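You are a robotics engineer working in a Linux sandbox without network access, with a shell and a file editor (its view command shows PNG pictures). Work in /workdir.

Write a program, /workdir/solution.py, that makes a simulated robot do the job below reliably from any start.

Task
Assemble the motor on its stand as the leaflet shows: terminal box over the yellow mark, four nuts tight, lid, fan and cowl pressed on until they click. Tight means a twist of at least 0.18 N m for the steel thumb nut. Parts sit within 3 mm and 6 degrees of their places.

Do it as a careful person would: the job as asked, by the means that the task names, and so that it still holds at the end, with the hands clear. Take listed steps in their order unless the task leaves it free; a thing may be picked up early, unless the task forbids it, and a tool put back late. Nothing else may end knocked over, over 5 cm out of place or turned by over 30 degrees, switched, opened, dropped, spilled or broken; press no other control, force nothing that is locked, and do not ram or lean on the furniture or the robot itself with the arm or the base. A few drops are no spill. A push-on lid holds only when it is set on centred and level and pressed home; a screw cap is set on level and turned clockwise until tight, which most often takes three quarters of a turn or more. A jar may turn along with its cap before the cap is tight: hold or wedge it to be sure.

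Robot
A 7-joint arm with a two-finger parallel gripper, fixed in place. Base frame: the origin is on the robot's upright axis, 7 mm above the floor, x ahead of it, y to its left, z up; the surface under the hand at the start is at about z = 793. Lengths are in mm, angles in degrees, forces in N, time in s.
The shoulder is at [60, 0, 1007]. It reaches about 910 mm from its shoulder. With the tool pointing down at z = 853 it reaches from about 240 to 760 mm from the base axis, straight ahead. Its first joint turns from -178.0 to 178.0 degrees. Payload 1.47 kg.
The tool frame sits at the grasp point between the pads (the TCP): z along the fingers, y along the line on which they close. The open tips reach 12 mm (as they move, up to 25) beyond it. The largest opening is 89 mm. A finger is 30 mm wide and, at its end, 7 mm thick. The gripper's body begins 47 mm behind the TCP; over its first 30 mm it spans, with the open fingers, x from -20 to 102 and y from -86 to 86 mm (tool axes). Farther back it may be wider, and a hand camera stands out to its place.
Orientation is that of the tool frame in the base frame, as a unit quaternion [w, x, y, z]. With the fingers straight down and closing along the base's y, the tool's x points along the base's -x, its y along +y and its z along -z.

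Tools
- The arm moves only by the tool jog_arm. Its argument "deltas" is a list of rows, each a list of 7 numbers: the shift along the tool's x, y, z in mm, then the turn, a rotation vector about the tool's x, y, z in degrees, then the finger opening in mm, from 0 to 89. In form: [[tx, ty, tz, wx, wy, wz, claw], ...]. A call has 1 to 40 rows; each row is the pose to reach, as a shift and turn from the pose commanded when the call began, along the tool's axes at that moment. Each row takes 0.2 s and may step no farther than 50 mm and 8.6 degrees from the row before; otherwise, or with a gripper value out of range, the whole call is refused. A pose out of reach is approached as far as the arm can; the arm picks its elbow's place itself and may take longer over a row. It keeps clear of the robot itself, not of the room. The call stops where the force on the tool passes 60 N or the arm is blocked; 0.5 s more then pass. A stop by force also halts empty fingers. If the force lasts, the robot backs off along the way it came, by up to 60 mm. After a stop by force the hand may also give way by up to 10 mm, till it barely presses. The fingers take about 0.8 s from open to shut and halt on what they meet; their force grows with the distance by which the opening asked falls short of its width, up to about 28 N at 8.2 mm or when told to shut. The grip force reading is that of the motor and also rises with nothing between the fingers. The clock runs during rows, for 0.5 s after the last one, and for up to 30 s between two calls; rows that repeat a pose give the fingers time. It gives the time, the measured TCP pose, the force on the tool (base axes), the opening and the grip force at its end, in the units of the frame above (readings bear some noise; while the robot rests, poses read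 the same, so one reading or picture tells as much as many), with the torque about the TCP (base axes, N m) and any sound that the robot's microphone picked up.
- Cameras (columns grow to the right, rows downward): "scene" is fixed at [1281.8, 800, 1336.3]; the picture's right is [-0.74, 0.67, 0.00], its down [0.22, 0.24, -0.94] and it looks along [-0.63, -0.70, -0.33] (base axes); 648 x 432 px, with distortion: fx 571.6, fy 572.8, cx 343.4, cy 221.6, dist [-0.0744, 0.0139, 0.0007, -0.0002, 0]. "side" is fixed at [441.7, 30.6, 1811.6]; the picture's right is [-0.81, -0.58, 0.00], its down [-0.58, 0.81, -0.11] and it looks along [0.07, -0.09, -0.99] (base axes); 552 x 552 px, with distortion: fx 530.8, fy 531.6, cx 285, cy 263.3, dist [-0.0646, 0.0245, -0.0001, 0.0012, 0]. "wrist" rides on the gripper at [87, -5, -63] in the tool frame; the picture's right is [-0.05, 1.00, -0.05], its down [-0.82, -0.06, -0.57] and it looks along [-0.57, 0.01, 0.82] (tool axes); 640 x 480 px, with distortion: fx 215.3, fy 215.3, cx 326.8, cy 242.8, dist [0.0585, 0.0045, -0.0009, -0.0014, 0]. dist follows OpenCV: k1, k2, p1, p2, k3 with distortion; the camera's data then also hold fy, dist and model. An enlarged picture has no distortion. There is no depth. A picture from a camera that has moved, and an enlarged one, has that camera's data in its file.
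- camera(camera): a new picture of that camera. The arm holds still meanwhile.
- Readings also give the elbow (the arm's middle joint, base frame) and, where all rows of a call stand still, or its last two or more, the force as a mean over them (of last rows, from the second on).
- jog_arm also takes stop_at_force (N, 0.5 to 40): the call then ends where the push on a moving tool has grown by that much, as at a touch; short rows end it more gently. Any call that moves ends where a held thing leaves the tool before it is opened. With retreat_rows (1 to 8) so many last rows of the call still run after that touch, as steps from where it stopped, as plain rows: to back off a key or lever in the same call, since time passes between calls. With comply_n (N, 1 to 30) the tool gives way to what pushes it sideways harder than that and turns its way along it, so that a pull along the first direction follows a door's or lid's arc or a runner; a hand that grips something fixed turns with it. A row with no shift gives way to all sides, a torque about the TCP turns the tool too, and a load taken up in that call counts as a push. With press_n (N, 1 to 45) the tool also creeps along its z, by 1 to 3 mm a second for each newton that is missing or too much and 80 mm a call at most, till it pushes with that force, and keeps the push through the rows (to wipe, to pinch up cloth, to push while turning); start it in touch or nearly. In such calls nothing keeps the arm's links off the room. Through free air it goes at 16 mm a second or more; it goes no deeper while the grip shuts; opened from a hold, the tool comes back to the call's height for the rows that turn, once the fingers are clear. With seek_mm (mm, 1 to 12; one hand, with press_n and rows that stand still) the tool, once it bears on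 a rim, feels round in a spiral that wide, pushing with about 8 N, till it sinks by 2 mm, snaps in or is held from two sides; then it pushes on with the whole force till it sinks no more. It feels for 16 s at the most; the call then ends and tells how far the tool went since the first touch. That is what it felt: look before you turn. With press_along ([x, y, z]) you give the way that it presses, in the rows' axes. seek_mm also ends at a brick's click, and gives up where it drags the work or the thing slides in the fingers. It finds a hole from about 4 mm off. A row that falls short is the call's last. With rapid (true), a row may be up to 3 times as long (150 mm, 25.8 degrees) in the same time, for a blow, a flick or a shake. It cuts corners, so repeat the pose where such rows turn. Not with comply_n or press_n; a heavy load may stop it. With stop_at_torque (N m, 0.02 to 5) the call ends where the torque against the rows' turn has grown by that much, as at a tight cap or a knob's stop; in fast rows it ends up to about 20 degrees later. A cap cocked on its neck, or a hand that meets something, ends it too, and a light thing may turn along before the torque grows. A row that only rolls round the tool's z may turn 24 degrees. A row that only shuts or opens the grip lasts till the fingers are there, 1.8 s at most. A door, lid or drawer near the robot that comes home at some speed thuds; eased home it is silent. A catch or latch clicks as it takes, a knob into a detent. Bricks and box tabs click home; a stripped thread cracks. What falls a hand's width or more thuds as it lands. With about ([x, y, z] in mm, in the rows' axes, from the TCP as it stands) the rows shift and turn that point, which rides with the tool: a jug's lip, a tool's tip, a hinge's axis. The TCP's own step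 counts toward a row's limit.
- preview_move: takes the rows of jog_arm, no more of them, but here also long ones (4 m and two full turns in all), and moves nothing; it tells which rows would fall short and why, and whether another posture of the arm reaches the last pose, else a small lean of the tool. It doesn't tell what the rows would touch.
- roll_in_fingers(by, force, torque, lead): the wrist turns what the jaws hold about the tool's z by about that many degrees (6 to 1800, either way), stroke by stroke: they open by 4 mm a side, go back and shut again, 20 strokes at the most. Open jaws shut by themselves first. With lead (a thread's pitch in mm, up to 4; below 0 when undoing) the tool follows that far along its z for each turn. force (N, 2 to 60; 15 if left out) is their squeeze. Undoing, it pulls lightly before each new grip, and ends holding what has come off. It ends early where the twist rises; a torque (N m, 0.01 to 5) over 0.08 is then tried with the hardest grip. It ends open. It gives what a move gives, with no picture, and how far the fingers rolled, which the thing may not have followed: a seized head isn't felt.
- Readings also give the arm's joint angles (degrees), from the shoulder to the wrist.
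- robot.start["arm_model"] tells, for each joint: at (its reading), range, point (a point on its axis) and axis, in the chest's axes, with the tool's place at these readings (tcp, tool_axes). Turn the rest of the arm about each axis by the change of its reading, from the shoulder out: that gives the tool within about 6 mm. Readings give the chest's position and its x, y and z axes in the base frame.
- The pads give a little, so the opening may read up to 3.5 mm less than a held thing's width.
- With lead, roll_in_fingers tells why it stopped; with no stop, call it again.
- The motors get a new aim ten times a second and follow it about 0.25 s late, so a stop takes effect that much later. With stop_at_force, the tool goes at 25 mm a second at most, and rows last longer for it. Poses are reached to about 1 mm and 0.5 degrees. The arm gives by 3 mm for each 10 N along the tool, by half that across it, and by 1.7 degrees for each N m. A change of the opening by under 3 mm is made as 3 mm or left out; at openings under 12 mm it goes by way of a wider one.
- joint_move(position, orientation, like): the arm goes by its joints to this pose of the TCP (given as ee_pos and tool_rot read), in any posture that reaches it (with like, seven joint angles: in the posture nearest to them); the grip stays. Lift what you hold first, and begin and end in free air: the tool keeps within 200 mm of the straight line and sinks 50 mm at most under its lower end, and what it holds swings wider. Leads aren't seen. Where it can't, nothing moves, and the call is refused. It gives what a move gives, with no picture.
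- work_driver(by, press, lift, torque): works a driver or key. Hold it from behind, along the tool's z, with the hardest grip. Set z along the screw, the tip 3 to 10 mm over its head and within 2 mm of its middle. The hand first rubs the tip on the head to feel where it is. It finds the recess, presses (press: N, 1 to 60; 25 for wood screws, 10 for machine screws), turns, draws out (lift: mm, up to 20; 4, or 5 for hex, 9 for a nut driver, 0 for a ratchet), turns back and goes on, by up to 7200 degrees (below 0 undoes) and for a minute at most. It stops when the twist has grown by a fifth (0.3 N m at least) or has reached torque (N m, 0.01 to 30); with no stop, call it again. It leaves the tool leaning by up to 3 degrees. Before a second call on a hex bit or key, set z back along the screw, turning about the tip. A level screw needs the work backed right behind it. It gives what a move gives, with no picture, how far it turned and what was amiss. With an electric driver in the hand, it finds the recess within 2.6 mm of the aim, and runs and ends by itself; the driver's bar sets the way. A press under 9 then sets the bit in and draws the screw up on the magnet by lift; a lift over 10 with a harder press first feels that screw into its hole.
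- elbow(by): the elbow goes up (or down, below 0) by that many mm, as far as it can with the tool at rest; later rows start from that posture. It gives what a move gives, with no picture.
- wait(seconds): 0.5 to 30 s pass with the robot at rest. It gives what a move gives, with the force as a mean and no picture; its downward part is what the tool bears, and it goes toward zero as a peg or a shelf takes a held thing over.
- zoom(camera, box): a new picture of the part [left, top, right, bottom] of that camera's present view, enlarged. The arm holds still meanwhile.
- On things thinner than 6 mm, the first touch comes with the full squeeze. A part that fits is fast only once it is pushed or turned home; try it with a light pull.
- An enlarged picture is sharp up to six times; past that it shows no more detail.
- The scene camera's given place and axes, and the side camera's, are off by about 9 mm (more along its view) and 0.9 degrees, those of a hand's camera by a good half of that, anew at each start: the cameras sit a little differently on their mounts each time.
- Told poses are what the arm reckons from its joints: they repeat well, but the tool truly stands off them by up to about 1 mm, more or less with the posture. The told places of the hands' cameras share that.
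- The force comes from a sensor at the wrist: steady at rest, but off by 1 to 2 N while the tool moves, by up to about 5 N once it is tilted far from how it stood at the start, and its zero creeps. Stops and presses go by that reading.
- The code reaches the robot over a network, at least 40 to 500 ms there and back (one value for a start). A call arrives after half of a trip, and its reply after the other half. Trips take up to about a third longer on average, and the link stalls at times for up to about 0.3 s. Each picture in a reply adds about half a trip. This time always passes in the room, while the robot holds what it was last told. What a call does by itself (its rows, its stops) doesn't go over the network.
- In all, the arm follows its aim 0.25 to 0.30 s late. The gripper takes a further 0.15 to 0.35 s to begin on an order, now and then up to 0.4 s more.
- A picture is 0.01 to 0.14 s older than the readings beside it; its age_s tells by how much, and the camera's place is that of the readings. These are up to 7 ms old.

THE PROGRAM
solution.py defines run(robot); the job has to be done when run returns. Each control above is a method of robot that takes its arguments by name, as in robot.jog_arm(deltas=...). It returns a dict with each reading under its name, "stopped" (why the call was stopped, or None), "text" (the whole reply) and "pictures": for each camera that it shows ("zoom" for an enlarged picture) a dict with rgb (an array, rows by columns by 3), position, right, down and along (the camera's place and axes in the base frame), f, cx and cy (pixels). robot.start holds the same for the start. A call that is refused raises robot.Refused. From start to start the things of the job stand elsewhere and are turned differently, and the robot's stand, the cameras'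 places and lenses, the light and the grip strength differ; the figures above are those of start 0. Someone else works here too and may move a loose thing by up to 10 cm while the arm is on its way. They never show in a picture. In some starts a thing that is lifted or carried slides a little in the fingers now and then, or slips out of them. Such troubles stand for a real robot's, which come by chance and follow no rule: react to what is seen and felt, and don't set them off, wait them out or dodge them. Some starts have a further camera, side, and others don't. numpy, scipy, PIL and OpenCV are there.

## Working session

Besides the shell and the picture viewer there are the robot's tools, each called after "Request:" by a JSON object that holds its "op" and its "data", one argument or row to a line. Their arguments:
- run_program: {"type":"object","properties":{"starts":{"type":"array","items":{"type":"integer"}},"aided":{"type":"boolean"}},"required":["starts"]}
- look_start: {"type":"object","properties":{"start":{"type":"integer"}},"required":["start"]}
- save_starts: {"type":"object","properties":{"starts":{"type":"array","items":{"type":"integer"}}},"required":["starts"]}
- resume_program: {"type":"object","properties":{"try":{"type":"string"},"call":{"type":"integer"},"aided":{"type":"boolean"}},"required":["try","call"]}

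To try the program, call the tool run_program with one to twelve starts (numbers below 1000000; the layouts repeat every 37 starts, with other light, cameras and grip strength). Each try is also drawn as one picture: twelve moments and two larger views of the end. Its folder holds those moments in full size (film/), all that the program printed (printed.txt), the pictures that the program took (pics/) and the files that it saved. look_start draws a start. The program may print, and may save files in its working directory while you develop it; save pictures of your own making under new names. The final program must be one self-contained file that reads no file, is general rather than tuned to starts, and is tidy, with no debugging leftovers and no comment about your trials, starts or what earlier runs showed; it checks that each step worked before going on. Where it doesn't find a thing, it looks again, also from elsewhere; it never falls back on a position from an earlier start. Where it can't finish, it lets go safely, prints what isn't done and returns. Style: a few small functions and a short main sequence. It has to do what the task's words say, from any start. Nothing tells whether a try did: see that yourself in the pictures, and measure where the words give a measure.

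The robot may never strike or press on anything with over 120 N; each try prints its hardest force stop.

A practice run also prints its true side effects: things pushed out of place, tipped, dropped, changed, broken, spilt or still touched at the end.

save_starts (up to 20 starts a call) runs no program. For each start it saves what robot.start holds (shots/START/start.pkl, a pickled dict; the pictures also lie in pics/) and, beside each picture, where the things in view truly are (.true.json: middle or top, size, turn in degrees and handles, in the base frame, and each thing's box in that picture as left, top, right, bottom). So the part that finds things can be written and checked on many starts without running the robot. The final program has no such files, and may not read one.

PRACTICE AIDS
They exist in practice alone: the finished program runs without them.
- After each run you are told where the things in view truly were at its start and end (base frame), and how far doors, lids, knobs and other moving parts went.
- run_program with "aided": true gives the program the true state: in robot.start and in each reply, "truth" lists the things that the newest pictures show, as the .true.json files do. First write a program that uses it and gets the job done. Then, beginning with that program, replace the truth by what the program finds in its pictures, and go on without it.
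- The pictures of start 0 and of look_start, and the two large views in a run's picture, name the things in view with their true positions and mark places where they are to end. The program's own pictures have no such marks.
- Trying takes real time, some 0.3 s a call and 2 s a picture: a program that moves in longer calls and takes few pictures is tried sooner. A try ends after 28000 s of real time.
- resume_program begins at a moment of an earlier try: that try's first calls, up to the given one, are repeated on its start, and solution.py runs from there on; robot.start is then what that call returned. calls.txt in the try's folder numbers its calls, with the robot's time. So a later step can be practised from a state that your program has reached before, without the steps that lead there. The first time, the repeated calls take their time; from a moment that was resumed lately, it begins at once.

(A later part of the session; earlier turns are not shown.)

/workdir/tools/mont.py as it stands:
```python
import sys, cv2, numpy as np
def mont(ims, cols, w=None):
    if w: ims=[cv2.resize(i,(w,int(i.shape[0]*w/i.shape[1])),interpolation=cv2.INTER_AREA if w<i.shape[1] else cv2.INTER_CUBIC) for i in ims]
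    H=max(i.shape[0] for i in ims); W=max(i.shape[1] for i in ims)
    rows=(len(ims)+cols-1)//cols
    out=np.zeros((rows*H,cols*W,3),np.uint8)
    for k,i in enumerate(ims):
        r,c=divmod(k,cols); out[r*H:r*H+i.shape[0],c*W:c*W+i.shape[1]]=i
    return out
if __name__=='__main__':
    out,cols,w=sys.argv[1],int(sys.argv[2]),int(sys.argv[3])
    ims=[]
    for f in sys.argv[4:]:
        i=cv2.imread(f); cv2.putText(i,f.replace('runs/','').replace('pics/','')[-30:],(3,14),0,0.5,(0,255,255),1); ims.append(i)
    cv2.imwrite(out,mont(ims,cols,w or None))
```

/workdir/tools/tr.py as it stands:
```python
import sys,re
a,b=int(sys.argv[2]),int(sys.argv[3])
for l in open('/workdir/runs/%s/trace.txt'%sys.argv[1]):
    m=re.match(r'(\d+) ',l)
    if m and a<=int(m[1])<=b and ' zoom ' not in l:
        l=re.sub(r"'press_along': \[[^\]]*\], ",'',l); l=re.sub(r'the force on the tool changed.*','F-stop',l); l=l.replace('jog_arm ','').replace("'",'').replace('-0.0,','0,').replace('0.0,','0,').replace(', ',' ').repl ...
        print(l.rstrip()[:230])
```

Request:
{"op": "run_program", "data": {
  "starts": [1,2,4,5,6,7,9,10,11,12,13,17]
}}

```text
start 1: the program crashed; ended at 193 s after 78 calls; force stops 0; side effects: none; picture: runs/033_start1/film.png
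truly, at the start (base frame, mm): ball bearing middle [148.0, 557.0, 814.0], turned 162.0 degrees; ball bearing middle [366.0, 655.0, 814.0], turned 170.0 degrees; stator middle [18.0, 518.0, 849.0], turned -151.0 degrees; rotor middle [305.0, 595.0, 827.0], turned 102.0 degrees; end shield middle [378.0, 331.0, 819.0], turned -106.0 degrees; terminal board middle [22.0, 625.0, 820.0], turned 120.0 degrees; steel thumb nut middle [152.0, 418.0, 817.0], turned -91.0 degrees; steel thumb nut middle [153.0, 481.0, 817.0], turned 64.0 degrees; steel thumb nut middle [375.0, 489.0, 817.0], turned 17.0 degrees; steel thumb nut middle [268.0, 379.0, 817.0], turned -157.0 degrees; terminal box lid middle [149.0, 294.0, 822.0], turned 160.0 degrees; cooling fan middle [-103.0, 474.0, 821.0], turned -95.0 degrees; fan cowl middle [483.0, 511.0, 829.0], turned 80.0 degrees; dusting brush middle [16.0, 713.0, 817.0], turned -152.0 degrees; motor stand middle [267.0, 489.0, 881.0], turned -3.0 degrees; lid middle [63.0, 850.0, 1019.0], turned -10.0 degrees
truly, at the end (base frame, mm): ball bearing middle [267.0, 489.0, 865.0], turned 174.0 degrees; ball bearing middle [366.0, 655.0, 814.0], turned 170.0 degrees; stator middle [49.0, 364.0, 849.0], turned -6.0 degrees; rotor middle [305.0, 595.0, 827.0], turned 102.0 degrees; end shield middle [378.0, 331.0, 819.0], turned -106.0 degrees; terminal board middle [22.0, 625.0, 820.0], turned 120.0 degrees; steel thumb nut middle [152.0, 418.0, 817.0], turned -91.0 degrees; steel thumb nut middle [153.0, 481.0, 817.0], turned 64.0 degrees; steel thumb nut middle [375.0, 489.0, 817.0], turned 17.0 degrees; steel thumb nut middle [268.0, 379.0, 817.0], turned -157.0 degrees; terminal box lid middle [149.0, 294.0, 822.0], turned 160.0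 degrees; cooling fan middle [-103.0, 474.0, 821.0], turned -95.0 degrees; fan cowl middle [483.0, 511.0, 829.0], turned 80.0 degrees; motor stand middle [267.0, 489.0, 881.0], turned -3.0 degrees; dusting brush middle [16.0, 713.0, 817.0], turned -152.0 degrees
TROUBLE step 3 call 54: the stator has been moved <install put_on fetch pick_up take reach_for>
TROUBLE step 3 call 68: the stator has slipped <install put_on insert line_up check_load>
TROUBLE step 3 call 76: the arm did not get through <install locate revisit look go follow>
Stopped because the arm did not get through. Not done: stator, terminal board, terminal box lid, rotor, ball bearing, end shield, thumb nut, thumb nut, thumb nut, thumb nut, tightening the nuts, cooling fan, fan cowl
Traceback (most recent call last):
  File "solution.py", line 1404, in run
    fitter.arm.rise(80)
    ~~~~~~~~~~~~~~~^^^^
  File "solution.py", line 727, in rise
    self.follow([within_reach(shift(z=height * share) @ self.aim) for share in (0.5, 1)], step)
    ~~~~~~~~~~~^^^^^^^^^^^^^^^^^^^^^^^^^^^^^^^^^^^^^^^^^^^^^^^^^^^^^^^^^^^^^^^^^^^^^^^^^^^^^^^^
  File "solution.py", line 717, in follow
    raise Trouble("the arm did not get through")
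<run_path>.Trouble: the arm did not get through

start 2: the program ran to its end; ended at 162 s after 71 calls; force stops 0; side effects: none; picture: runs/033_start2/film.png
truly, at the start (base frame, mm): ball bearing middle [338.0, 193.0, 797.0], turned 137.0 degrees; ball bearing middle [311.0, 130.0, 797.0], turned 157.0 degrees; stator middle [198.0, 493.0, 833.0], turned 8.0 degrees; rotor middle [478.0, 459.0, 812.0], turned -151.0 degrees; end shield middle [452.0, 186.0, 802.0], turned 56.0 degrees; terminal board middle [468.0, 41.0, 804.0], turned -177.0 degrees; steel thumb nut middle [331.0, 450.0, 801.0], turned 1.0 degrees; steel thumb nut middle [83.0, 505.0, 801.0], turned -135.0 degrees; steel thumb nut middle [250.0, 235.0, 801.0], turned -71.0 degrees; steel thumb nut middle [268.0, 348.0, 801.0], turned -103.0 degrees; terminal box lid middle [251.0, 407.0, 806.0], turned -74.0 degrees; cooling fan middle [636.0, 280.0, 805.0], turned -135.0 degrees; fan cowl middle [397.0, 101.0, 813.0], turned 150.0 degrees; motor stand middle [408.0, 349.0, 865.0], turned -58.0 degrees
truly, at the end (base frame, mm): ball bearing middle [408.0, 350.0, 848.0], turned 131.0 degrees; ball bearing middle [242.0, 181.0, 797.0], turned 158.0 degrees; stator middle [401.0, 199.0, 833.0], turned 11.0 degrees; rotor middle [478.0, 459.0, 812.0], turned -151.0 degrees; end shield middle [465.0, 167.0, 802.0], turned 44.0 degrees; terminal board middle [468.0, 41.0, 804.0], turned -177.0 degrees; steel thumb nut middle [331.0, 450.0, 801.0], turned 1.0 degrees; steel thumb nut middle [83.0, 505.0, 801.0], turned -135.0 degrees; steel thumb nut middle [250.0, 235.0, 801.0], turned -71.0 degrees; steel thumb nut middle [268.0, 348.0, 801.0], turned -103.0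 degrees; terminal box lid middle [251.0, 407.0, 806.0], turned -74.0 degrees; cooling fan middle [636.0, 280.0, 805.0], turned -135.0 degrees; fan cowl middle [397.0, 101.0, 813.0], turned 150.0 degrees; motor stand middle [408.0, 349.0, 865.0], turned -58.0 degrees; leaflet middle [599.0, 544.0, 926.0], turned -42.0 degrees
TROUBLE step 2 call 37: the ball bearing has been moved <install put_on fetch pick_up take reach_for>
TROUBLE step 3 call 68: the stator has slipped <install put_on insert line_up check_load>
Stopped because a part slipped out of the fingers. Not done: stator, terminal board, terminal box lid, rotor, ball bearing, end shield, thumb nut, thumb nut, thumb nut, thumb nut, tightening the nuts, cooling fan, fan cowl
steps 3 sim 161 real 638

start 4: the program ran to its end; ended at 1890 s after 837 calls; force stops 0; side effects: none; picture: runs/033_start4/film.png
truly, at the start (base frame, mm): ball bearing middle [282.0, -337.0, 808.0], turned 124.0 degrees; ball bearing middle [570.0, -409.0, 808.0], turned 40.0 degrees; stator middle [485.0, -474.0, 843.0], turned -34.0 degrees; rotor middle [330.0, -599.0, 822.0], turned 89.0 degrees; end shield middle [157.0, -319.0, 813.0], turned -93.0 degrees; terminal board middle [354.0, -346.0, 814.0], turned -61.0 degrees; steel thumb nut middle [550.0, -301.0, 811.0], turned 2.0 degrees; steel thumb nut middle [26.0, -337.0, 811.0], turned 38.0 degrees; steel thumb nut middle [418.0, -347.0, 811.0], turned 109.0 degrees; steel thumb nut middle [356.0, -301.0, 811.0], turned -152.0 degrees; terminal box lid middle [560.0, -491.0, 816.0], turned 38.0 degrees; cooling fan middle [60.0, -283.0, 815.0], turned 92.0 degrees; fan cowl middle [70.0, -617.0, 823.0], turned 114.0 degrees; motor stand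 middle [340.0, -473.0, 875.0], turned 175.0 degrees
truly, at the end (base frame, mm): ball bearing middle [341.0, -473.0, 924.0], turned 155.0 degrees; ball bearing middle [340.0, -473.0, 859.0], turned -56.0 degrees; stator middle [344.0, -456.0, 891.0], turned 167.0 degrees; rotor middle [341.0, -473.0, 894.0], turned 116.0 degrees; end shield middle [340.0, -473.0, 934.0], turned -95.0 degrees; terminal board middle [352.0, -422.0, 908.0], turned -13.0 degrees; steel thumb nut middle [300.0, -507.0, 945.0], turned 84.0 degrees; steel thumb nut middle [374.0, -513.0, 945.0], turned -154.0 degrees; steel thumb nut middle [307.0, -433.0, 945.0], turned -114.0 degrees; steel thumb nut middle [380.0, -439.0, 945.0], turned -12.0 degrees; terminal box lid middle [352.0, -421.0, 911.0], turned 167.0 degrees; cooling fan middle [341.0, -473.0, 959.0], turned 130.0 degrees; fan cowl middle [340.0, -473.0, 957.0], turned 139.0 degrees; motor stand middle [340.0, -473.0, 875.0], turned 175.0 degrees; leaflet middle [261.0, -807.0, 936.0], turned 168.0 degrees; lid middle [588.0, -797.0, 1013.0], turned -151.0 degrees
TROUBLE step 13 call 679: the nuts keep giving <tighten_nuts>
steps 16 sim 1889 real 2951

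start 5: the program ran to its end; ended at 1109 s after 464 calls; force stops 0; side effects: none; picture: runs/033_start5/film.png
truly, at the start (base frame, mm): ball bearing middle [645.0, 211.0, 807.0], turned -170.0 degrees; ball bearing middle [295.0, 240.0, 807.0], turned 95.0 degrees; stator middle [287.0, 446.0, 842.0], turned 127.0 degrees; rotor middle [467.0, 457.0, 821.0], turned -146.0 degrees; end shield middle [528.0, 24.0, 812.0], turned -76.0 degrees; terminal board middle [371.0, 386.0, 813.0], turned 83.0 degrees; steel thumb nut middle [299.0, 188.0, 810.0], turned -11.0 degrees; steel thumb nut middle [295.0, 326.0, 810.0], turned 73.0 degrees; steel thumb nut middle [524.0, 353.0, 810.0], turned -162.0 degrees; steel thumb nut middle [447.0, 110.0, 810.0], turned 166.0 degrees; terminal box lid middle [244.0, 209.0, 815.0], turned -117.0 degrees; cooling fan middle [438.0, -53.0, 814.0], turned 137.0 degrees; fan cowl middle [686.0, 119.0, 822.0], turned 18.0 degrees; motor stand middle [438.0, 267.0, 874.0], turned -71.0 degrees; lid middle [620.0, 627.0, 1012.0], turned -53.0 degrees; dusting brush middle [374.0, 655.0, 811.0], turned -136.0 degrees
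truly, at the end (base frame, mm): ball bearing middle [438.0, 267.0, 858.0], turned -145.0 degrees; ball bearing middle [295.0, 240.0, 807.0], turned 95.0 degrees; stator middle [423.0, 263.0, 890.0], turned -74.0 degrees; rotor middle [590.0, 159.0, 877.0], turned -45.0 degrees; end shield middle [528.0, 24.0, 812.0], turned -76.0 degrees; terminal board middle [388.0, 253.0, 907.0], turned 106.0 degrees; steel thumb nut middle [299.0, 188.0, 810.0], turned -11.0 degrees; steel thumb nut middle [295.0, 326.0, 810.0], turned 73.0 degrees; steel thumb nut middle [524.0, 353.0, 810.0], turned -162.0 degrees; steel thumb nut middle [447.0, 110.0, 810.0], turned 166.0 degrees; terminal box lid middle [388.0, 253.0, 909.0], turned -74.0 degrees; cooling fan middle [438.0, -53.0, 814.0], turned 137.0 degrees; fan cowl middle [686.0, 119.0, 822.0], turned 18.0 degrees
TROUBLE step 3 call 62: the stator has slipped <install put_on insert line_up check_load>
TROUBLE step 6 call 142: the rotor has been moved <install put_on fetch stand_rotor_up put_on fetch pick_up take reach_for>
TROUBLE step 6 call 153: the rotor has been moved <install put_on fetch stand_rotor_up put_on fetch pick_up take reach_for>
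TROUBLE step 6 call 254: no rotor is to be seen <install put_on fetch locate>
TROUBLE step 6 call 318: no rotor is to be seen <install locate>
TROUBLE step 6 call 386: no rotor is to be seen <install locate>
TROUBLE step 6 call 464: no rotor is to be seen <install locate>
steps 6 sim 1109 real 1641

start 6: the program ran to its end; ended at 767 s after 428 calls; force stops 0; side effects: dust brush was pushed out of place; picture: runs/033_start6/film.png
truly, at the start (base frame, mm): ball bearing middle [388.0, 284.0, 811.0], turned -36.0 degrees; ball bearing middle [698.0, 295.0, 811.0], turned 101.0 degrees; stator middle [656.0, 466.0, 846.0], turned -178.0 degrees; rotor middle [683.0, 120.0, 825.0], turned -147.0 degrees; end shield middle [461.0, 61.0, 816.0], turned 140.0 degrees; terminal board middle [438.0, 383.0, 817.0], turned -130.0 degrees; steel thumb nut middle [504.0, 432.0, 814.0], turned 121.0 degrees; steel thumb nut middle [723.0, 234.0, 814.0], turned -149.0 degrees; steel thumb nut middle [378.0, 403.0, 814.0], turned -161.0 degrees; steel thumb nut middle [395.0, 218.0, 814.0], turned -143.0 degrees; terminal box lid middle [510.0, 511.0, 819.0], turned -160.0 degrees; cooling fan middle [296.0, 102.0, 818.0], turned 166.0 degrees; fan cowl middle [615.0, 51.0, 826.0], turned -103.0 degrees
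truly, at the end (base frame, mm): ball bearing middle [568.0, 311.0, 862.0], turned -14.0 degrees; ball bearing middle [698.0, 295.0, 811.0], turned 101.0 degrees; stator middle [794.0, 555.0, 842.0], turned -12.0 degrees; rotor middle [683.0, 120.0, 825.0], turned -147.0 degrees; end shield middle [461.0, 61.0, 816.0], turned 140.0 degrees; terminal board middle [438.0, 383.0, 817.0], turned -130.0 degrees; steel thumb nut middle [504.0, 432.0, 814.0], turned 121.0 degrees; steel thumb nut middle [723.0, 234.0, 814.0], turned -149.0 degrees; steel thumb nut middle [378.0, 403.0, 814.0], turned -161.0 degrees; steel thumb nut middle [395.0, 218.0, 814.0], turned -143.0 degrees; terminal box lid middle [510.0, 511.0, 819.0], turned -160.0 degrees; cooling fan middle [296.0, 102.0, 818.0], turned 166.0 degrees; fan cowl middle [615.0, 51.0, 826.0], turned -103.0 degrees
TROUBLE step 3 call 60: a part slipped out of the fingers <install put_on insert line_up go follow send>
TROUBLE step 3 call 134: no stator is to be seen <install locate>
TROUBLE step 3 call 206: no stator is to be seen <install locate>
TROUBLE step 3 call 282: no stator is to be seen <install locate>
TROUBLE step 3 call 350: no stator is to be seen <install locate>
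TROUBLE step 3 call 426: no stator is to be seen <install locate>
Stopped because no stator is to be seen. Not done: stator, terminal board, terminal box lid, rotor, ball bearing, end shield, thumb nut, thumb nut, thumb nut, thumb nut, tightening the nuts, cooling fan, fan cowl
steps 3 sim 766 real 1203

start 7: the program ran to its end; ended at 381 s after 165 calls; force stops 0; side effects: none; picture: runs/033_start7/film.png
truly, at the start (base frame, mm): ball bearing middle [473.0, 442.0, 808.0], turned -91.0 degrees; ball bearing middle [410.0, 371.0, 808.0], turned -29.0 degrees; stator middle [658.0, 504.0, 844.0], turned -47.0 degrees; rotor middle [418.0, 89.0, 822.0], turned -12.0 degrees; end shield middle [549.0, 159.0, 813.0], turned 79.0 degrees; terminal board middle [438.0, 287.0, 814.0], turned -6.0 degrees; steel thumb nut middle [731.0, 179.0, 812.0], turned -100.0 degrees; steel thumb nut middle [499.0, 594.0, 812.0], turned -166.0 degrees; steel thumb nut middle [440.0, 222.0, 812.0], turned 47.0 degrees; steel thumb nut middle [762.0, 299.0, 812.0], turned 170.0 degrees; terminal box lid middle [510.0, 516.0, 817.0], turned 176.0 degrees; cooling fan middle [356.0, 113.0, 816.0], turned 61.0 degrees; fan cowl middle [667.0, 50.0, 823.0], turned -89.0 degrees
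truly, at the end (base frame, mm): ball bearing middle [618.0, 333.0, 859.0], turned -72.0 degrees; ball bearing middle [410.0, 371.0, 808.0], turned -29.0 degrees; stator middle [472.0, 427.0, 844.0], turned -38.0 degrees; rotor middle [418.0, 89.0, 822.0], turned -12.0 degrees; end shield middle [550.0, 160.0, 813.0], turned 86.0 degrees; terminal board middle [438.0, 287.0, 814.0], turned -6.0 degrees; steel thumb nut middle [731.0, 179.0, 812.0], turned -100.0 degrees; steel thumb nut middle [499.0, 594.0, 812.0], turned -166.0 degrees; steel thumb nut middle [450.0, 227.0, 812.0], turned 51.0 degrees; steel thumb nut middle [762.0, 299.0, 812.0], turned 170.0 degrees; terminal box lid middle [510.0, 516.0, 817.0], turned 176.0 degrees; cooling fan middle [356.0, 113.0, 816.0], turned 61.0 degrees; fan cowl middle [667.0, 50.0, 823.0], turned -89.0 degrees; motor stand middle [618.0, 333.0, 876.0], turned -117.0 degrees
TROUBLE step 3 call 61: the stator has slipped <install put_on insert line_up check_load>
TROUBLE step 3 call 80: a part slipped out of the fingers <install put_on insert line_up go follow send>
TROUBLE step 3 call 95: the stator has slipped <install put_on insert line_up check_load>
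TROUBLE step 3 call 115: the stator has slipped <install put_on insert line_up check_load>
TROUBLE step 3 call 137: the stator has slipped <install put_on insert line_up check_load>
TROUBLE step 3 call 159: the stator has slipped <install put_on insert line_up check_load>
Stopped because the stator has slipped. Not done: stator, terminal board, terminal box lid, rotor, ball bearing, end shield, thumb nut, thumb nut, thumb nut, thumb nut, tightening the nuts, cooling fan, fan cowl
steps 3 sim 381 real 822

start 9: the program ran to its end; ended at 1389 s after 631 calls; force stops 0; side effects: none; picture: runs/033_start9/film.png
truly, at the start (base frame, mm): ball bearing middle [411.0, 111.0, 799.0], turned -117.0 degrees; ball bearing middle [398.0, 385.0, 799.0], turned 76.0 degrees; stator middle [604.0, 277.0, 835.0], turned -69.0 degrees; rotor middle [458.0, 220.0, 813.0], turned 135.0 degrees; end shield middle [597.0, -40.0, 804.0], turned 158.0 degrees; terminal board middle [732.0, 315.0, 805.0], turned -35.0 degrees; steel thumb nut middle [622.0, 361.0, 803.0], turned -63.0 degrees; steel thumb nut middle [625.0, -134.0, 803.0], turned 143.0 degrees; steel thumb nut middle [696.0, 133.0, 803.0], turned 163.0 degrees; steel thumb nut middle [453.0, -49.0, 803.0], turned -42.0 degrees; terminal box lid middle [377.0, 222.0, 808.0], turned 143.0 degrees; cooling fan middle [513.0, -152.0, 807.0], turned 12.0 degrees; fan cowl middle [726.0, -56.0, 814.0], turned -5.0 degrees; motor stand middle [593.0, 111.0, 867.0], turned -97.0 degrees
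truly, at the end (base frame, mm): ball bearing middle [595.0, 110.0, 850.0], turned -135.0 degrees; ball bearing middle [595.0, 110.0, 915.0], turned -31.0 degrees; stator middle [578.0, 113.0, 883.0], turned -99.0 degrees; rotor middle [595.0, 110.0, 886.0], turned -157.0 degrees; end shield middle [595.0, 110.0, 925.0], turned 173.0 degrees; terminal board middle [543.0, 119.0, 899.0], turned -99.0 degrees; steel thumb nut middle [563.0, 151.0, 937.0], turned 61.0 degrees; steel thumb nut middle [627.0, 69.0, 937.0], turned -76.0 degrees; steel thumb nut middle [636.0, 141.0, 937.0], turned -37.0 degrees; steel thumb nut middle [554.0, 78.0, 937.0], turned 117.0 degrees; terminal box lid middle [542.0, 119.0, 902.0], turned -99.0 degrees; cooling fan middle [595.0, 110.0, 950.0], turned 38.0 degrees; fan cowl middle [595.0, 110.0, 949.0], turned -18.0 degrees; motor stand middle [595.0, 110.0, 867.0], turned -98.0 degrees; leaflet middle [915.0, 205.0, 927.0], turned -83.0 degrees
steps 16 sim 1389 real 2448

start 10: the program crashed; ended at 1161 s after 575 calls; force stops 0; side effects: none; picture: runs/033_start10/film.png
truly, at the start (base frame, mm): ball bearing middle [196.0, 360.0, 800.0], turned 15.0 degrees; ball bearing middle [124.0, 371.0, 800.0], turned -89.0 degrees; stator middle [111.0, 558.0, 836.0], turned -23.0 degrees; rotor middle [356.0, 580.0, 815.0], turned -141.0 degrees; end shield middle [476.0, 412.0, 805.0], turned 180.0 degrees; terminal board middle [33.0, 487.0, 807.0], turned 56.0 degrees; steel thumb nut middle [316.0, 336.0, 804.0], turned -175.0 degrees; steel thumb nut middle [524.0, 322.0, 804.0], turned 126.0 degrees; steel thumb nut middle [482.0, 295.0, 804.0], turned -33.0 degrees; steel thumb nut middle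 [520.0, 237.0, 804.0], turned -108.0 degrees; terminal box lid middle [425.0, 274.0, 809.0], turned 20.0 degrees; cooling fan middle [166.0, 452.0, 808.0], turned -74.0 degrees; fan cowl middle [561.0, 520.0, 816.0], turned 0.0 degrees; motor stand middle [308.0, 487.0, 868.0], turned -20.0 degrees
truly, at the end (base frame, mm): ball bearing middle [308.0, 487.0, 851.0], turned -4.0 degrees; ball bearing middle [309.0, 487.0, 943.0], turned -65.0 degrees; stator middle [303.0, 470.0, 884.0], turned -18.0 degrees; rotor middle [308.0, 487.0, 887.0], turned -156.0 degrees; end shield middle [476.0, 412.0, 805.0], turned 180.0 degrees; terminal board middle [293.0, 436.0, 901.0], turned -19.0 degrees; steel thumb nut middle [316.0, 336.0, 804.0], turned -175.0 degrees; steel thumb nut middle [524.0, 322.0, 804.0], turned 126.0 degrees; steel thumb nut middle [482.0, 295.0, 804.0], turned -33.0 degrees; steel thumb nut middle [520.0, 237.0, 804.0], turned -108.0 degrees; terminal box lid middle [292.0, 436.0, 903.0], turned -18.0 degrees; cooling fan middle [166.0, 452.0, 808.0], turned -74.0 degrees; fan cowl middle [561.0, 520.0, 816.0], turned 0.0 degrees
TROUBLE step 7 call 213: the ball bearing is not on its seat <install put_on>
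TROUBLE step 7 call 282: no ball bearing is to be seen <install locate>
TROUBLE step 7 call 353: no ball bearing is to be seen <install locate>
TROUBLE step 7 call 426: no ball bearing is to be seen <install locate>
TROUBLE step 7 call 495: no ball bearing is to be seen <install locate>
TROUBLE step 7 call 568: no ball bearing is to be seen <install locate>
Stopped because no ball bearing is to be seen. Not done: ball bearing, end shield, thumb nut, thumb nut, thumb nut, thumb nut, tightening the nuts, cooling fan, fan cowl
Traceback (most recent call last):
  File "solution.py", line 1404, in run
    fitter.arm.rise(80)
    ~~~~~~~~~~~~~~~^^^^
  File "solution.py", line 727, in rise
    self.follow([within_reach(shift(z=height * share) @ self.aim) for share in (0.5, 1)], step)
    ~~~~~~~~~~~^^^^^^^^^^^^^^^^^^^^^^^^^^^^^^^^^^^^^^^^^^^^^^^^^^^^^^^^^^^^^^^^^^^^^^^^^^^^^^^^
  File "solution.py", line 717, in follow
    raise Trouble("the arm did not get through")
<run_path>.Trouble: the arm did not get through

start 11: the program ran to its end; ended at 1427 s after 603 calls; force stops 0; side effects: none; picture: runs/033_start11/film.png
truly, at the start (base frame, mm): ball bearing middle [421.0, 346.0, 801.0], turned -27.0 degrees; ball bearing middle [500.0, 297.0, 801.0], turned 94.0 degrees; stator middle [687.0, 381.0, 836.0], turned 55.0 degrees; rotor middle [753.0, 164.0, 815.0], turned -137.0 degrees; end shield middle [522.0, 90.0, 806.0], turned -105.0 degrees; terminal board middle [523.0, -17.0, 807.0], turned -167.0 degrees; steel thumb nut middle [512.0, 487.0, 804.0], turned 111.0 degrees; steel thumb nut middle [625.0, 456.0, 804.0], turned 177.0 degrees; steel thumb nut middle [579.0, 427.0, 804.0], turned -120.0 degrees; steel thumb nut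 middle [410.0, 217.0, 804.0], turned -122.0 degrees; terminal box lid middle [569.0, 500.0, 809.0], turned -107.0 degrees; cooling fan middle [375.0, 86.0, 808.0], turned -86.0 degrees; fan cowl middle [669.0, -3.0, 816.0], turned -169.0 degrees; motor stand middle [600.0, 224.0, 868.0], turned -101.0 degrees
truly, at the end (base frame, mm): ball bearing middle [600.0, 224.0, 917.0], turned -54.0 degrees; ball bearing middle [599.0, 224.0, 852.0], turned 77.0 degrees; stator middle [583.0, 226.0, 884.0], turned -96.0 degrees; rotor middle [600.0, 224.0, 887.0], turned 157.0 degrees; end shield middle [600.0, 225.0, 927.0], turned -101.0 degrees; terminal board middle [547.0, 231.0, 901.0], turned -96.0 degrees; steel thumb nut middle [570.0, 267.0, 938.0], turned -117.0 degrees; steel thumb nut middle [628.0, 181.0, 938.0], turned -99.0 degrees; steel thumb nut middle [643.0, 253.0, 938.0], turned -4.0 degrees; steel thumb nut middle [556.0, 195.0, 938.0], turned 7.0 degrees; terminal box lid middle [547.0, 230.0, 903.0], turned -96.0 degrees; cooling fan middle [600.0, 224.0, 952.0], turned -71.0 degrees; fan cowl middle [600.0, 225.0, 950.0], turned 173.0 degrees; motor stand middle [599.0, 224.0, 868.0], turned -101.0 degrees; leaflet middle [906.0, 176.0, 929.0], turned -97.0 degrees
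steps 16 sim 1426 real 2456

start 12: the program ran to its end; ended at 1019 s after 452 calls; force stops 0; side effects: mo nut3 is still touched; picture: runs/033_start12/film.png
truly, at the start (base frame, mm): ball bearing middle [87.0, 512.0, 798.0], turned -35.0 degrees; ball bearing middle [310.0, 622.0, 798.0], turned 146.0 degrees; stator middle [272.0, 557.0, 834.0], turned 30.0 degrees; rotor middle [449.0, 478.0, 812.0], turned 73.0 degrees; end shield middle [385.0, 228.0, 803.0], turned 111.0 degrees; terminal board middle [187.0, 395.0, 805.0], turned -98.0 degrees; steel thumb nut middle [405.0, 148.0, 802.0], turned 82.0 degrees; steel thumb nut middle [483.0, 246.0, 802.0], turned -25.0 degrees; steel thumb nut middle [195.0, 518.0, 802.0], turned -147.0 degrees; steel thumb nut middle [52.0, 596.0, 802.0], turned 37.0 degrees; terminal box lid middle [319.0, 162.0, 807.0], turned -168.0 degrees; cooling fan middle [130.0, 407.0, 806.0], turned 2.0 degrees; fan cowl middle [246.0, 327.0, 814.0], turned 59.0 degrees; motor stand middle [343.0, 426.0, 866.0], turned -53.0 degrees
truly, at the end (base frame, mm): ball bearing middle [343.0, 427.0, 849.0], turned -92.0 degrees; ball bearing middle [343.0, 427.0, 914.0], turned 90.0 degrees; stator middle [329.0, 417.0, 882.0], turned -57.0 degrees; rotor middle [343.0, 427.0, 885.0], turned 36.0 degrees; end shield middle [343.0, 427.0, 924.0], turned 127.0 degrees; terminal board middle [299.0, 397.0, 899.0], turned 124.0 degrees; steel thumb nut middle [395.0, 419.0, 936.0], turned 98.0 degrees; steel thumb nut middle [292.0, 434.0, 936.0], turned -8.0 degrees; steel thumb nut middle [351.0, 478.0, 936.0], turned 170.0 degrees; steel thumb nut middle [275.0, 526.0, 802.0], turned -157.0 degrees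; terminal box lid middle [299.0, 397.0, 901.0], turned -57.0 degrees; cooling fan middle [130.0, 407.0, 806.0], turned 2.0 degrees; fan cowl middle [246.0, 327.0, 814.0], turned 59.0 degrees; motor stand middle [343.0, 426.0, 866.0], turned -53.0 degrees; dusting brush middle [255.0, 795.0, 802.0], turned -166.0 degrees; leaflet middle [629.0, 582.0, 927.0], turned -54.0 degrees
TROUBLE step 3 call 61: the stator has slipped <install put_on insert line_up check_load>
TROUBLE step 9 call 259: the fingers missed the thumb nut <run_nut_on fetch pick_up take>
TROUBLE step 9 call 272: a part slipped out of the fingers <run_nut_on insert line_up go follow send>
TROUBLE step 9 call 285: a part slipped out of the fingers <run_nut_on insert line_up go follow send>
TROUBLE step 12 call 434: the fingers missed the thumb nut <run_nut_on fetch pick_up take>
TROUBLE step 12 call 443: the fingers missed the thumb nut <run_nut_on fetch pick_up take>
TROUBLE step 12 call 452: the fingers missed the thumb nut <run_nut_on fetch pick_up take>
steps 12 sim 1019 real 1723

start 13: the program ran to its end; ended at 1431 s after 626 calls; force stops 0; side effects: none; picture: runs/033_start13/film.png
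truly, at the start (base frame, mm): ball bearing middle [491.0, 637.0, 797.0], turned -99.0 degrees; ball bearing middle [364.0, 328.0, 797.0], turned -144.0 degrees; stator middle [563.0, 466.0, 833.0], turned -98.0 degrees; rotor middle [423.0, 494.0, 811.0], turned -40.0 degrees; end shield middle [408.0, 152.0, 802.0], turned -95.0 degrees; terminal board middle [414.0, 235.0, 803.0], turned -117.0 degrees; steel thumb nut middle [331.0, 274.0, 801.0], turned -14.0 degrees; steel thumb nut middle [305.0, 386.0, 801.0], turned 68.0 degrees; steel thumb nut middle [589.0, 247.0, 801.0], turned -79.0 degrees; steel thumb nut middle [337.0, 215.0, 801.0], turned -19.0 degrees; terminal box lid middle [404.0, 647.0, 806.0], turned -132.0 degrees; cooling fan middle [288.0, 140.0, 805.0], turned 73.0 degrees; fan cowl middle [552.0, 88.0, 812.0], turned -80.0 degrees; motor stand middle [499.0, 331.0, 865.0], turned -106.0 degrees
truly, at the end (base frame, mm): ball bearing middle [499.0, 331.0, 913.0], turned 173.0 degrees; ball bearing middle [499.0, 331.0, 848.0], turned -112.0 degrees; stator middle [483.0, 336.0, 881.0], turned -111.0 degrees; rotor middle [499.0, 331.0, 884.0], turned 74.0 degrees; end shield middle [499.0, 331.0, 923.0], turned -16.0 degrees; terminal board middle [450.0, 349.0, 897.0], turned -110.0 degrees; steel thumb nut middle [544.0, 356.0, 935.0], turned 107.0 degrees; steel thumb nut middle [473.0, 376.0, 935.0], turned -146.0 degrees; steel thumb nut middle [524.0, 285.0, 935.0], turned 66.0 degrees; steel thumb nut middle [453.0, 305.0, 935.0], turned 112.0 degrees; terminal box lid middle [449.0, 349.0, 900.0], turned -111.0 degrees; cooling fan middle [499.0, 331.0, 948.0], turned 75.0 degrees; fan cowl middle [499.0, 331.0, 947.0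], turned -13.0 degrees; motor stand middle [499.0, 330.0, 865.0], turned -106.0 degrees; leaflet middle [785.0, 229.0, 925.0], turned -89.0 degrees
steps 16 sim 1430 real 2458

start 17: the program ran to its end; ended at 1221 s after 606 calls; force stops 0; side effects: none; picture: runs/033_start17/film.png
truly, at the start (base frame, mm): ball bearing middle [351.0, 498.0, 796.0], turned 39.0 degrees; ball bearing middle [636.0, 323.0, 796.0], turned 24.0 degrees; stator middle [624.0, 525.0, 831.0], turned -141.0 degrees; rotor middle [466.0, 280.0, 809.0], turned 89.0 degrees; end shield middle [486.0, 129.0, 801.0], turned -156.0 degrees; terminal board middle [493.0, 487.0, 802.0], turned 98.0 degrees; steel thumb nut middle [339.0, 543.0, 799.0], turned 61.0 degrees; steel thumb nut middle [299.0, 232.0, 799.0], turned 85.0 degrees; steel thumb nut middle [342.0, 262.0, 799.0], turned -169.0 degrees; steel thumb nut middle [324.0, 417.0, 799.0], turned -106.0 degrees; terminal box lid middle [436.0, 612.0, 804.0], turned -37.0 degrees; cooling fan middle [648.0, 157.0, 803.0], turned -58.0 degrees; fan cowl middle [341.0, 180.0, 811.0], turned 104.0 degrees
truly, at the end (base frame, mm): ball bearing middle [351.0, 498.0, 796.0], turned 39.0 degrees; ball bearing middle [460.0, 368.0, 847.0], turned -13.0 degrees; stator middle [444.0, 370.0, 879.0], turned -100.0 degrees; rotor middle [466.0, 280.0, 809.0], turned 89.0 degrees; end shield middle [486.0, 129.0, 801.0], turned -156.0 degrees; terminal board middle [408.0, 377.0, 896.0], turned 80.0 degrees; steel thumb nut middle [339.0, 543.0, 799.0], turned 61.0 degrees; steel thumb nut middle [299.0, 232.0, 799.0], turned 85.0 degrees; steel thumb nut middle [342.0, 262.0, 799.0], turned -169.0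 degrees; steel thumb nut middle [324.0, 417.0, 799.0], turned -106.0 degrees; terminal box lid middle [424.0, 547.0, 804.0], turned -33.0 degrees; cooling fan middle [648.0, 157.0, 803.0], turned -58.0 degrees; fan cowl middle [341.0, 180.0, 811.0], turned 104.0 degrees; motor stand middle [461.0, 368.0, 863.0], turned -88.0 degrees; dusting brush middle [640.0, 748.0, 800.0], turned 149.0 degrees
TROUBLE step 2 call 44: the ball bearing has slipped <install put_on insert line_up check_load>
TROUBLE step 4 call 181: the terminal board does not go onto its seat <install put_on insert>
TROUBLE step 4 call 269: the terminal board does not go onto its seat <install put_on insert>
TROUBLE step 5 call 372: the terminal box lid cannot be gripped as it has to be <install put_on fetch>
TROUBLE step 5 call 450: the terminal box lid cannot be gripped as it has to be <install put_on fetch>
TROUBLE step 5 call 528: the terminal box lid cannot be gripped as it has to be <install put_on fetch>
TROUBLE step 5 call 606: the terminal box lid cannot be gripped as it has to be <install put_on fetch>
steps 5 sim 1220 real 1505
```

```bash
cd /workdir; for s in 4 9 11 13 10 17; do echo == $s; grep -n "stator" runs/033_start$s/log.txt | grep -v "bench\|STEP" | sed 's/  */ /g; s/\[ /[/g; s/^[0-9]*://' | grep "PLAN\|took\|see$\|check_load" | head -7 | cut -c1-130; grep "slid" runs/033_start$s/log.txt | sed -n 2p| sed 's/  */ /g'; done
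```

```text
== 4
[56] PLAN seat on stand stator w 70.8 tilt 0 cost 0.7 r603 att [-0. -0. 103.] bend 58 -> r549 att [-0. 0. -35.] bend 59
[58] fit009 stator [470.26 -442.2 802.52] yaw -27.5 tilt 0.0 score 0.64 see
[62] took stator opening 70.5 off [0.92 0.07 -0.28 -0.12 0.2 -0.91]
[65] fit012 stator [339.62 -473.5 877.23] yaw 175.6 tilt 0.9 score 0.81 check_load
[71] fit014 stator [340.89 -471.35 849.98] yaw 175.7 tilt 1.1 score 0.69 see
[73] PLAN seat on stator terminal board w 28 tilt 0 cost 7.2 r454 att [0. 0. -101.] bend 41 -> r504 att [-0. 0. -39.] bend 58
[83] fit019 stator [340.53 -473.16 850.5 ] yaw 167.6 tilt 0.0 score 0.70 see
[65] slid 0.87 [ 0.38 0.62 -0.27 0.76 0.08 0.09] opening 70.5
== 9
[52] PLAN seat on stand stator w 70.8 tilt 0 cost 0.0 r627 att [-0. -0. -6.] bend 60 -> r545 att [-0. 0. -19.] bend 58
[54] fit009 stator [620.15 283.52 794.98] yaw -67.4 tilt 0.0 score 0.70 see
[58] took stator opening 70.7 off [0.02 0.04 -0.03 0.11 0.02 1.06]
[61] fit012 stator [592.87 110.44 871.34] yaw -95.6 tilt 0.4 score 0.74 check_load
[67] fit014 stator [594.15 110.38 842.65] yaw -96.5 tilt 0.2 score 0.71 see
[69] PLAN seat on stator terminal board w 28 tilt -10 cost 8.1 r738 att [5. -9. 30.] bend 60 -> r491 att [-4. -9. -21.] bend 43
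[79] fit019 stator [594.36 110.36 843.18] yaw -99.0 tilt 0.0 score 0.72 see
[61] slid 0.82 [ 0.05 -0.19 -0.31 0.24 -0.03 1.22] opening 70.7
== 11
[52] PLAN seat on stand stator w 70.8 tilt 10 cost 2.9 r725 att [-9. -4. 112.] bend 74 -> r587 att [5. 8. -33.] bend 76
[54] fit009 stator [673.25 391.2 796.22] yaw 50.6 tilt 0.0 score 0.73 see
[58] took stator opening 70.8 off [-0.24 0.26 0.45 -0.13 0.02 -0.42]
[61] fit012 stator [600.05 224.34 873.75] yaw -100.7 tilt 0.3 score 0.81 check_load
[67] fit014 stator [599.51 224. 843.89] yaw -100.7 tilt 0.2 score 0.76 see
[69] PLAN seat on stator terminal board w 28 tilt 0 cost 5.2 r462 att [-0. 0. -76.] bend 40 -> r537 att [-0. 0. -37.] bend 59
[79] fit019 stator [599.38 224.16 844.53] yaw -96.4 tilt 0.0 score 0.68 see
[61] slid 1.28 [-0.17 0.39 1.33 -0.53 0.11 0.03] opening 70.8
== 13
[52] PLAN seat on stand stator w 70.8 tilt 0 cost 0.3 r695 att [-0. 0. -49.] bend 72 -> r550 att [-0. 0. -53.] bend 58
[54] fit009 stator [579.7 463.27 791.93] yaw -93.7 tilt 0.0 score 0.76 see
[58] took stator opening 70.8 off [0.28 0.04 0.22 0.01 0.23 -0.11]
[61] fit012 stator [498.37 331.65 867.54] yaw -102.9 tilt 0.4 score 0.84 check_load
[67] fit014 stator [499.21 331.64 839.37] yaw -105.9 tilt 0.3 score 0.74 see
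[69] PLAN seat on stator terminal board w 28 tilt 0 cost 5.5 r422 att [-0. 0. -61.] bend 37 -> r517 att [-0. 0. -58.] bend 57
[79] fit019 stator [499.67 331.16 840.26] yaw -109.1 tilt 0.0 score 0.62 see
[61] slid 1.62 [ 0.16 -0.73 0.76 -0.59 0.1 1.59] opening 70.8
== 10
[52] PLAN seat on stand stator w 70.8 tilt 0 cost 0.0 r576 att [-0. 0. -18.] bend 54 -> r546 att [-0. -0. 7.] bend 58
[54] fit009 stator [118.23 574.57 796.82] yaw -30.1 tilt 0.0 score 0.74 see
[58] took stator opening 70.5 off [-0.53 -0.3 -0.07 -0.16 0.04 -1.28]
[61] fit012 stator [308.29 487.58 873.83] yaw -19.0 tilt 0.3 score 0.83 check_load
[67] fit014 stator [308.41 487.33 844.5 ] yaw -21.3 tilt 0.1 score 0.68 see
[69] PLAN seat on stator terminal board w 28 tilt 0 cost 5.0 r486 att [-0. -0. 54.] bend 42 -> r490 att [-0. -0. 7.] bend 56
[79] fit019 stator [308.66 487.47 845. ] yaw -19.4 tilt 0.0 score 0.66 see
[61] slid 0.85 [-0.25 -0.02 0.32 -0.29 0.01 1.36] opening 70.5
== 17
[72] PLAN seat on stand stator none
[72] PLAN aside stator w 70.8 tilt -20 cost 4.7 r764 att [14. -15. 43.] bend 59 -> r652 att [5. -19. 15.] bend 29
[74] fit014 stator [634.68 512.19 790.64] yaw -140.5 tilt 0.0 score 0.77 see
[78] took stator opening 70.8 off [-0.2 0.03 0.26 0.25 0.02 -0.49]
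[81] fit017 stator [629.16 331.44 815.05] yaw 179.4 tilt 0.3 score 0.71 check_load
[87] PLAN seat on stand stator w 70.8 tilt 0 cost 0.9 r659 att [0. 0. -119.] bend 64 -> r544 att [-0. 0. -41.] bend 57
[89] fit018 stator [629.6 330.16 790.59] yaw -174.4 tilt 0.0 score 0.68 see
[64] slid 0.24 [-0.28 0.08 -0.05 -0.03 0.02 0.01] opening 28.8
```

```bash
cd /workdir && for s in 1 2 5 6 7 12; do echo == $s; grep -A1 "stator" runs/033_start$s/log.txt | sed 's/  */ /g; s/\[ /[/g; s/^[0-9]*://' | grep "PLAN.*stator w\|took st\|slid" | head -8 | cut -c1-130; done
```

```text
== 1
[52] PLAN seat on stand stator w 70.8 tilt 0 cost 1.4 r504 att [0. 0. -155.] bend 50 -> r530 att [-0. -0. 20.] bend 59
[59] PLAN seat on stand stator w 70.8 tilt 0 cost 1.3 r524 att [0. 0. -149.] bend 51 -> r530 att [-0. -0. 20.] bend 59
[65] took stator opening 70.8 off [0.37 0.15 -0.11 -0.05 -0.1 -1.67]
[68] slid 4.32 [0.21 3.53 -2.24 4.86 -0.31 0.46] opening 70.3
== 2
[59] PLAN seat on stand stator w 70.8 tilt 0 cost 0.0 r527 att [-0. -0. 23.] bend 49 -> r493 att [-0. 0. -13.] bend 54
[65] took stator opening 69.9 off [-0.01 -0.03 -0.25 -0.16 -0. -1.28]
[68] slid 2.55 [-0.07 2.85 0.28 3.54 0.02 1.49] opening 69.9
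== 5
[52] PLAN seat on stand stator w 70.8 tilt 0 cost 1.4 r486 att [0. -0. 153.] bend 48 -> r463 att [-0. 0. -16.] bend 55
[58] took stator opening 70.9 off [-0.44 0.39 0.2 0.11 0.04 0.65]
[62] slid 4.47 [0.32 4.91 -1.79 5.58 0.02 -0.49] opening 70.9
[73] PLAN seat on stand stator w 70.8 tilt 0 cost 0.1 r315 att [0. 0. -2.] bend 46 -> r463 att [-0. 0. -16.] bend 55
[79] took stator opening 70.9 off [0.7 0.34 0.76 -0.02 -0.26 0.06]
[82] slid 1.00 [-0.07 0.7 0.2 1.19 -0.04 -0.77] opening 70.9
== 6
[52] PLAN seat on stand stator w 70.8 tilt 20 cost 11.4 r742 att [17. -11. -124.] bend 63 -> r609 att [18. 9. -63.] bend 84
[58] took stator opening 70.7 off [-0.04 -0.19 0.05 -0.13 0.11 -0.07]
== 7
[52] PLAN seat on stand stator w 70.8 tilt -20 cost 10.7 r792 att [1. -20. 3.] bend 55 -> r646 att [-17. -10. -59.] bend 55
[58] took stator opening 70.7 off [0.52 -0.43 0.59 -0.3 -0.02 1.12]
[61] slid 6.61 [-0.65 8.68 -0.37 7.53 1.11 -2.48] opening 70.7
[72] PLAN seat on stand stator w 70.8 tilt 0 cost 0.3 r608 att [-0. 0. 4.] bend 59 -> r650 att [-0. 0. -58.] bend 71
[78] took stator opening 70.7 off [0.19 -0.1 -0.45 -0.06 -0.16 1.32]
[86] PLAN seat on stand stator w 70.8 tilt 0 cost 0.2 r644 att [-0. 0. -28.] bend 63 -> r650 att [-0. 0. -58.] bend 71
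[92] took stator opening 70.7 off [0.07 -0.46 -0.05 0.01 -0.11 -0.28]
[95] slid 9.58 [-0.05 0.17 6.67 4.53 -0. 1.89] opening 70.7
== 12
[52] PLAN seat on stand stator w 70.8 tilt 0 cost 0.2 r606 att [-0. -0. 50.] bend 57 -> r512 att [-0. 0. -20.] bend 56
[58] took stator opening 70.8 off [-0.06 -0.28 0.1 -0.26 0.01 1.08]
[61] slid 3.40 [-0.34 4.34 0.03 4.73 0.15 -0.66] opening 70.8
[72] PLAN seat on stand stator w 70.8 tilt 0 cost 0.2 r619 att [0. 0. -1.] bend 59 -> r512 att [-0. 0. -20.] bend 56
[78] took stator opening 70.8 off [-1.32 -0.03 -0.48 0.16 0.08 -1.52]
[81] slid 1.74 [0.12 1.61 0.66 1.74 -0.14 1.69] opening 70.8
```

```bash
cd /workdir && python3 tools/tr.py 033_start7 56 61 | cut -c1-170;  python3 tools/tr.py 033_start7 76 81 | cut -c1-200; python3 tools/tr.py 033_start7 91 95 | cut -c1-170; for s in 1 2 4 5 6 9 10 11 12 13; do c=$(grep "took stator" runs/033_start$s/log.txt | head -1 | tr -d '[]' | cut -d' ' -f1); python3 tools/tr.py 033_start$s $((c+1)) $((c+1)) | sed 's/.*F/F/' ; done; rm -f tmp/a.jpg; python3 tools/mont.py tmp/a.jpg 3 420 $(ls runs/033_start7/fit/*_c92.jpg | tail -1) runs/033_start7/fit/*_c95.jpg runs/033_start7/fit/*_c61.jpg $(ls runs/033_start5/fit/*_c58.jpg | tail -1) runs/033_start5/fit/*_c62.jpg runs/033_start4/fit/*_c71.jpg
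```

```text
56 {force: 7 n: 24 d: [0 -0.2 48.0 0 0 0 78.8]} -> 130.8 [663.8 511.4 870.5] F [0.4 0.1 0.1] [-0.03 0.07 0.01] o 78.7 0.1 [41 63 -2 43 3 54 -4] {}
57 {n: 3 d: [0 0 0 0 0 0 0.0]} -> 132.7 [664.6 512.1 870.7] F [0.21 -0.74 0.3] [-0.25 -0.11 -0.06] o 70.7 28.1 [41 64 -2 42 3 55 -4] {}
59 {n: 5 d: [7.5 0 -20.7 -0.1 1.0 0 0.0]} -> 135.8 [664.5 512.6 892.6] F [0.3 0 -8.7] [-0.04 0.09 0.01] o 70.7 27.3 [41 62 -2 42 3 56 -4] {}
60 {n: 17 d: [-128.8 90.2 -108.0 -24.4 -1.0 65.0 0.0]} -> 139.9 [611.2 336.8 947.4] F [0.3 0.1 -9.2] [0.02 0.09 -0.01] o 70.7 27.9 [56 31 -26 86 -5 56 64] {}
76 {force: 7 n: 24 d: [0.1 0.2 47.9 0 0 0 78.8]} -> 178.6 [479.3 439.4 870.4] F [0.4 0.2 0.0] [-0.03 0.06 0.0] o 78.7 0.1 [56 32 -12 89 7 59 -5] {}
77 {n: 3 d: [0 0 0 0 0 0 0.0]} -> 181.1 [479.3 439.5 870.3] F [0.35 0.33 0.28] [0.03 0.15 0.03] o 70.7 27.7 [56 32 -12 89 7 59 -5] {}
79 {n: 5 d: [-0.1 0.1 -22.0 0 0 0 0.0]} -> 183.3 [479.4 439.3 892.3] F [0.4 0.2 -8.9] [-0.03 0.07 0.0] o 70.4 27.3 [55 31 -12 88 6 62 -4] {}
80 {n: 25 d: [17.4 172.7 -54.2 0.2 0.2 72.7 0.0]} -> 186.4 [540.6 393.4 971.7] F [0.6 0.5 -0.2] [-0.07 0.1 -0.01] o 22.4 1.6 [52 32 -18 74 9 76 19] {stopped in row 11: the held thing left the tool; th
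81 {n: 3 d: [0 0 0 0 0 0 30.4]} -> 188.3 [540.2 393.4 971.9] F [0.33 0.29 0.04] [-0.05 0.08 -0.01] o 30.7 0.1 [52 32 -18 74 9 76 19] {}
91 {n: 3 d: [0 0 0 0 0 0 0.0]} -> 212.5 [535.9 433.5 871.6] F [0.23 0.24 0.17] [0.2 0.07 0.01] o 70.7 27.7 [53 40 -15 77 11 64 22] {}
93 {n: 5 d: [0 0 -22.0 0 0 0 0.0]} -> 214.8 [535.4 433.8 893.5] F [0.2 0.4 -8.8] [-0.06 0.02 -0.01] o 70.7 27.5 [53 39 -15 75 10 67 22] {}
94 {n: 15 d: [53.6 117.2 -54.1 -0.1 0.1 42.1 0.0]} -> 218.5 [617.3 333.6 947.4] F [-0.1 0.1 -9.1] [-0.03 0 -0.01] o 70.7 28.1 [46 40 -24 66 16 77 51] {}
F [0.1 -0.1 -8.9] [-0.01 -0.02 -0.01] o 70.8 28.0 [88 14 0 110 0 55 146] {}
F [0.1 -0.2 -9.0] [0.07 0.02 0.01] o 69.9 25.6 [73 16 2 111 -1 53 -14] {}
F [-0.1 -0.2 -8.6] [0.06 -0.04 0.0] o 70.5 27.8 [-54 30 9 89 -5 62 -106] {}
F [0 0.3 -9.0] [-0.08 0.04 0.0] o 70.9 27.8 [71 8 -8 120 2 52 -156] {}
F [-0.2 -1.4 4.6] [0.03 0.15 0.05] o 70.7 22.7 [39 55 -16 51 33 67 112] {}
F [0.1 0.1 -8.6] [0 -0.03 0.0] o 70.7 27.9 [27 35 0 82 0 63 5] {}
F [-0.2 0 -8.9] [0.05 -0.04 -0.01] o 70.5 22.8 [95 25 -13 98 6 58 20] {}
F [-0.2 0.1 -8.8] [0.02 0.03 0.0] o 70.8 27.4 [31 60 13 41 -22 76 -99] {}
F [-0.5 -0.3 -9.2] [0.1 -0.06 -0.01] o 70.8 27.9 [70 31 0 89 0 61 -52] {}
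F [0 0.1 -9.1] [-0.01 -0.05 -0.01] o 70.8 27.8 [49 55 -17 50 14 76 40] {}
```

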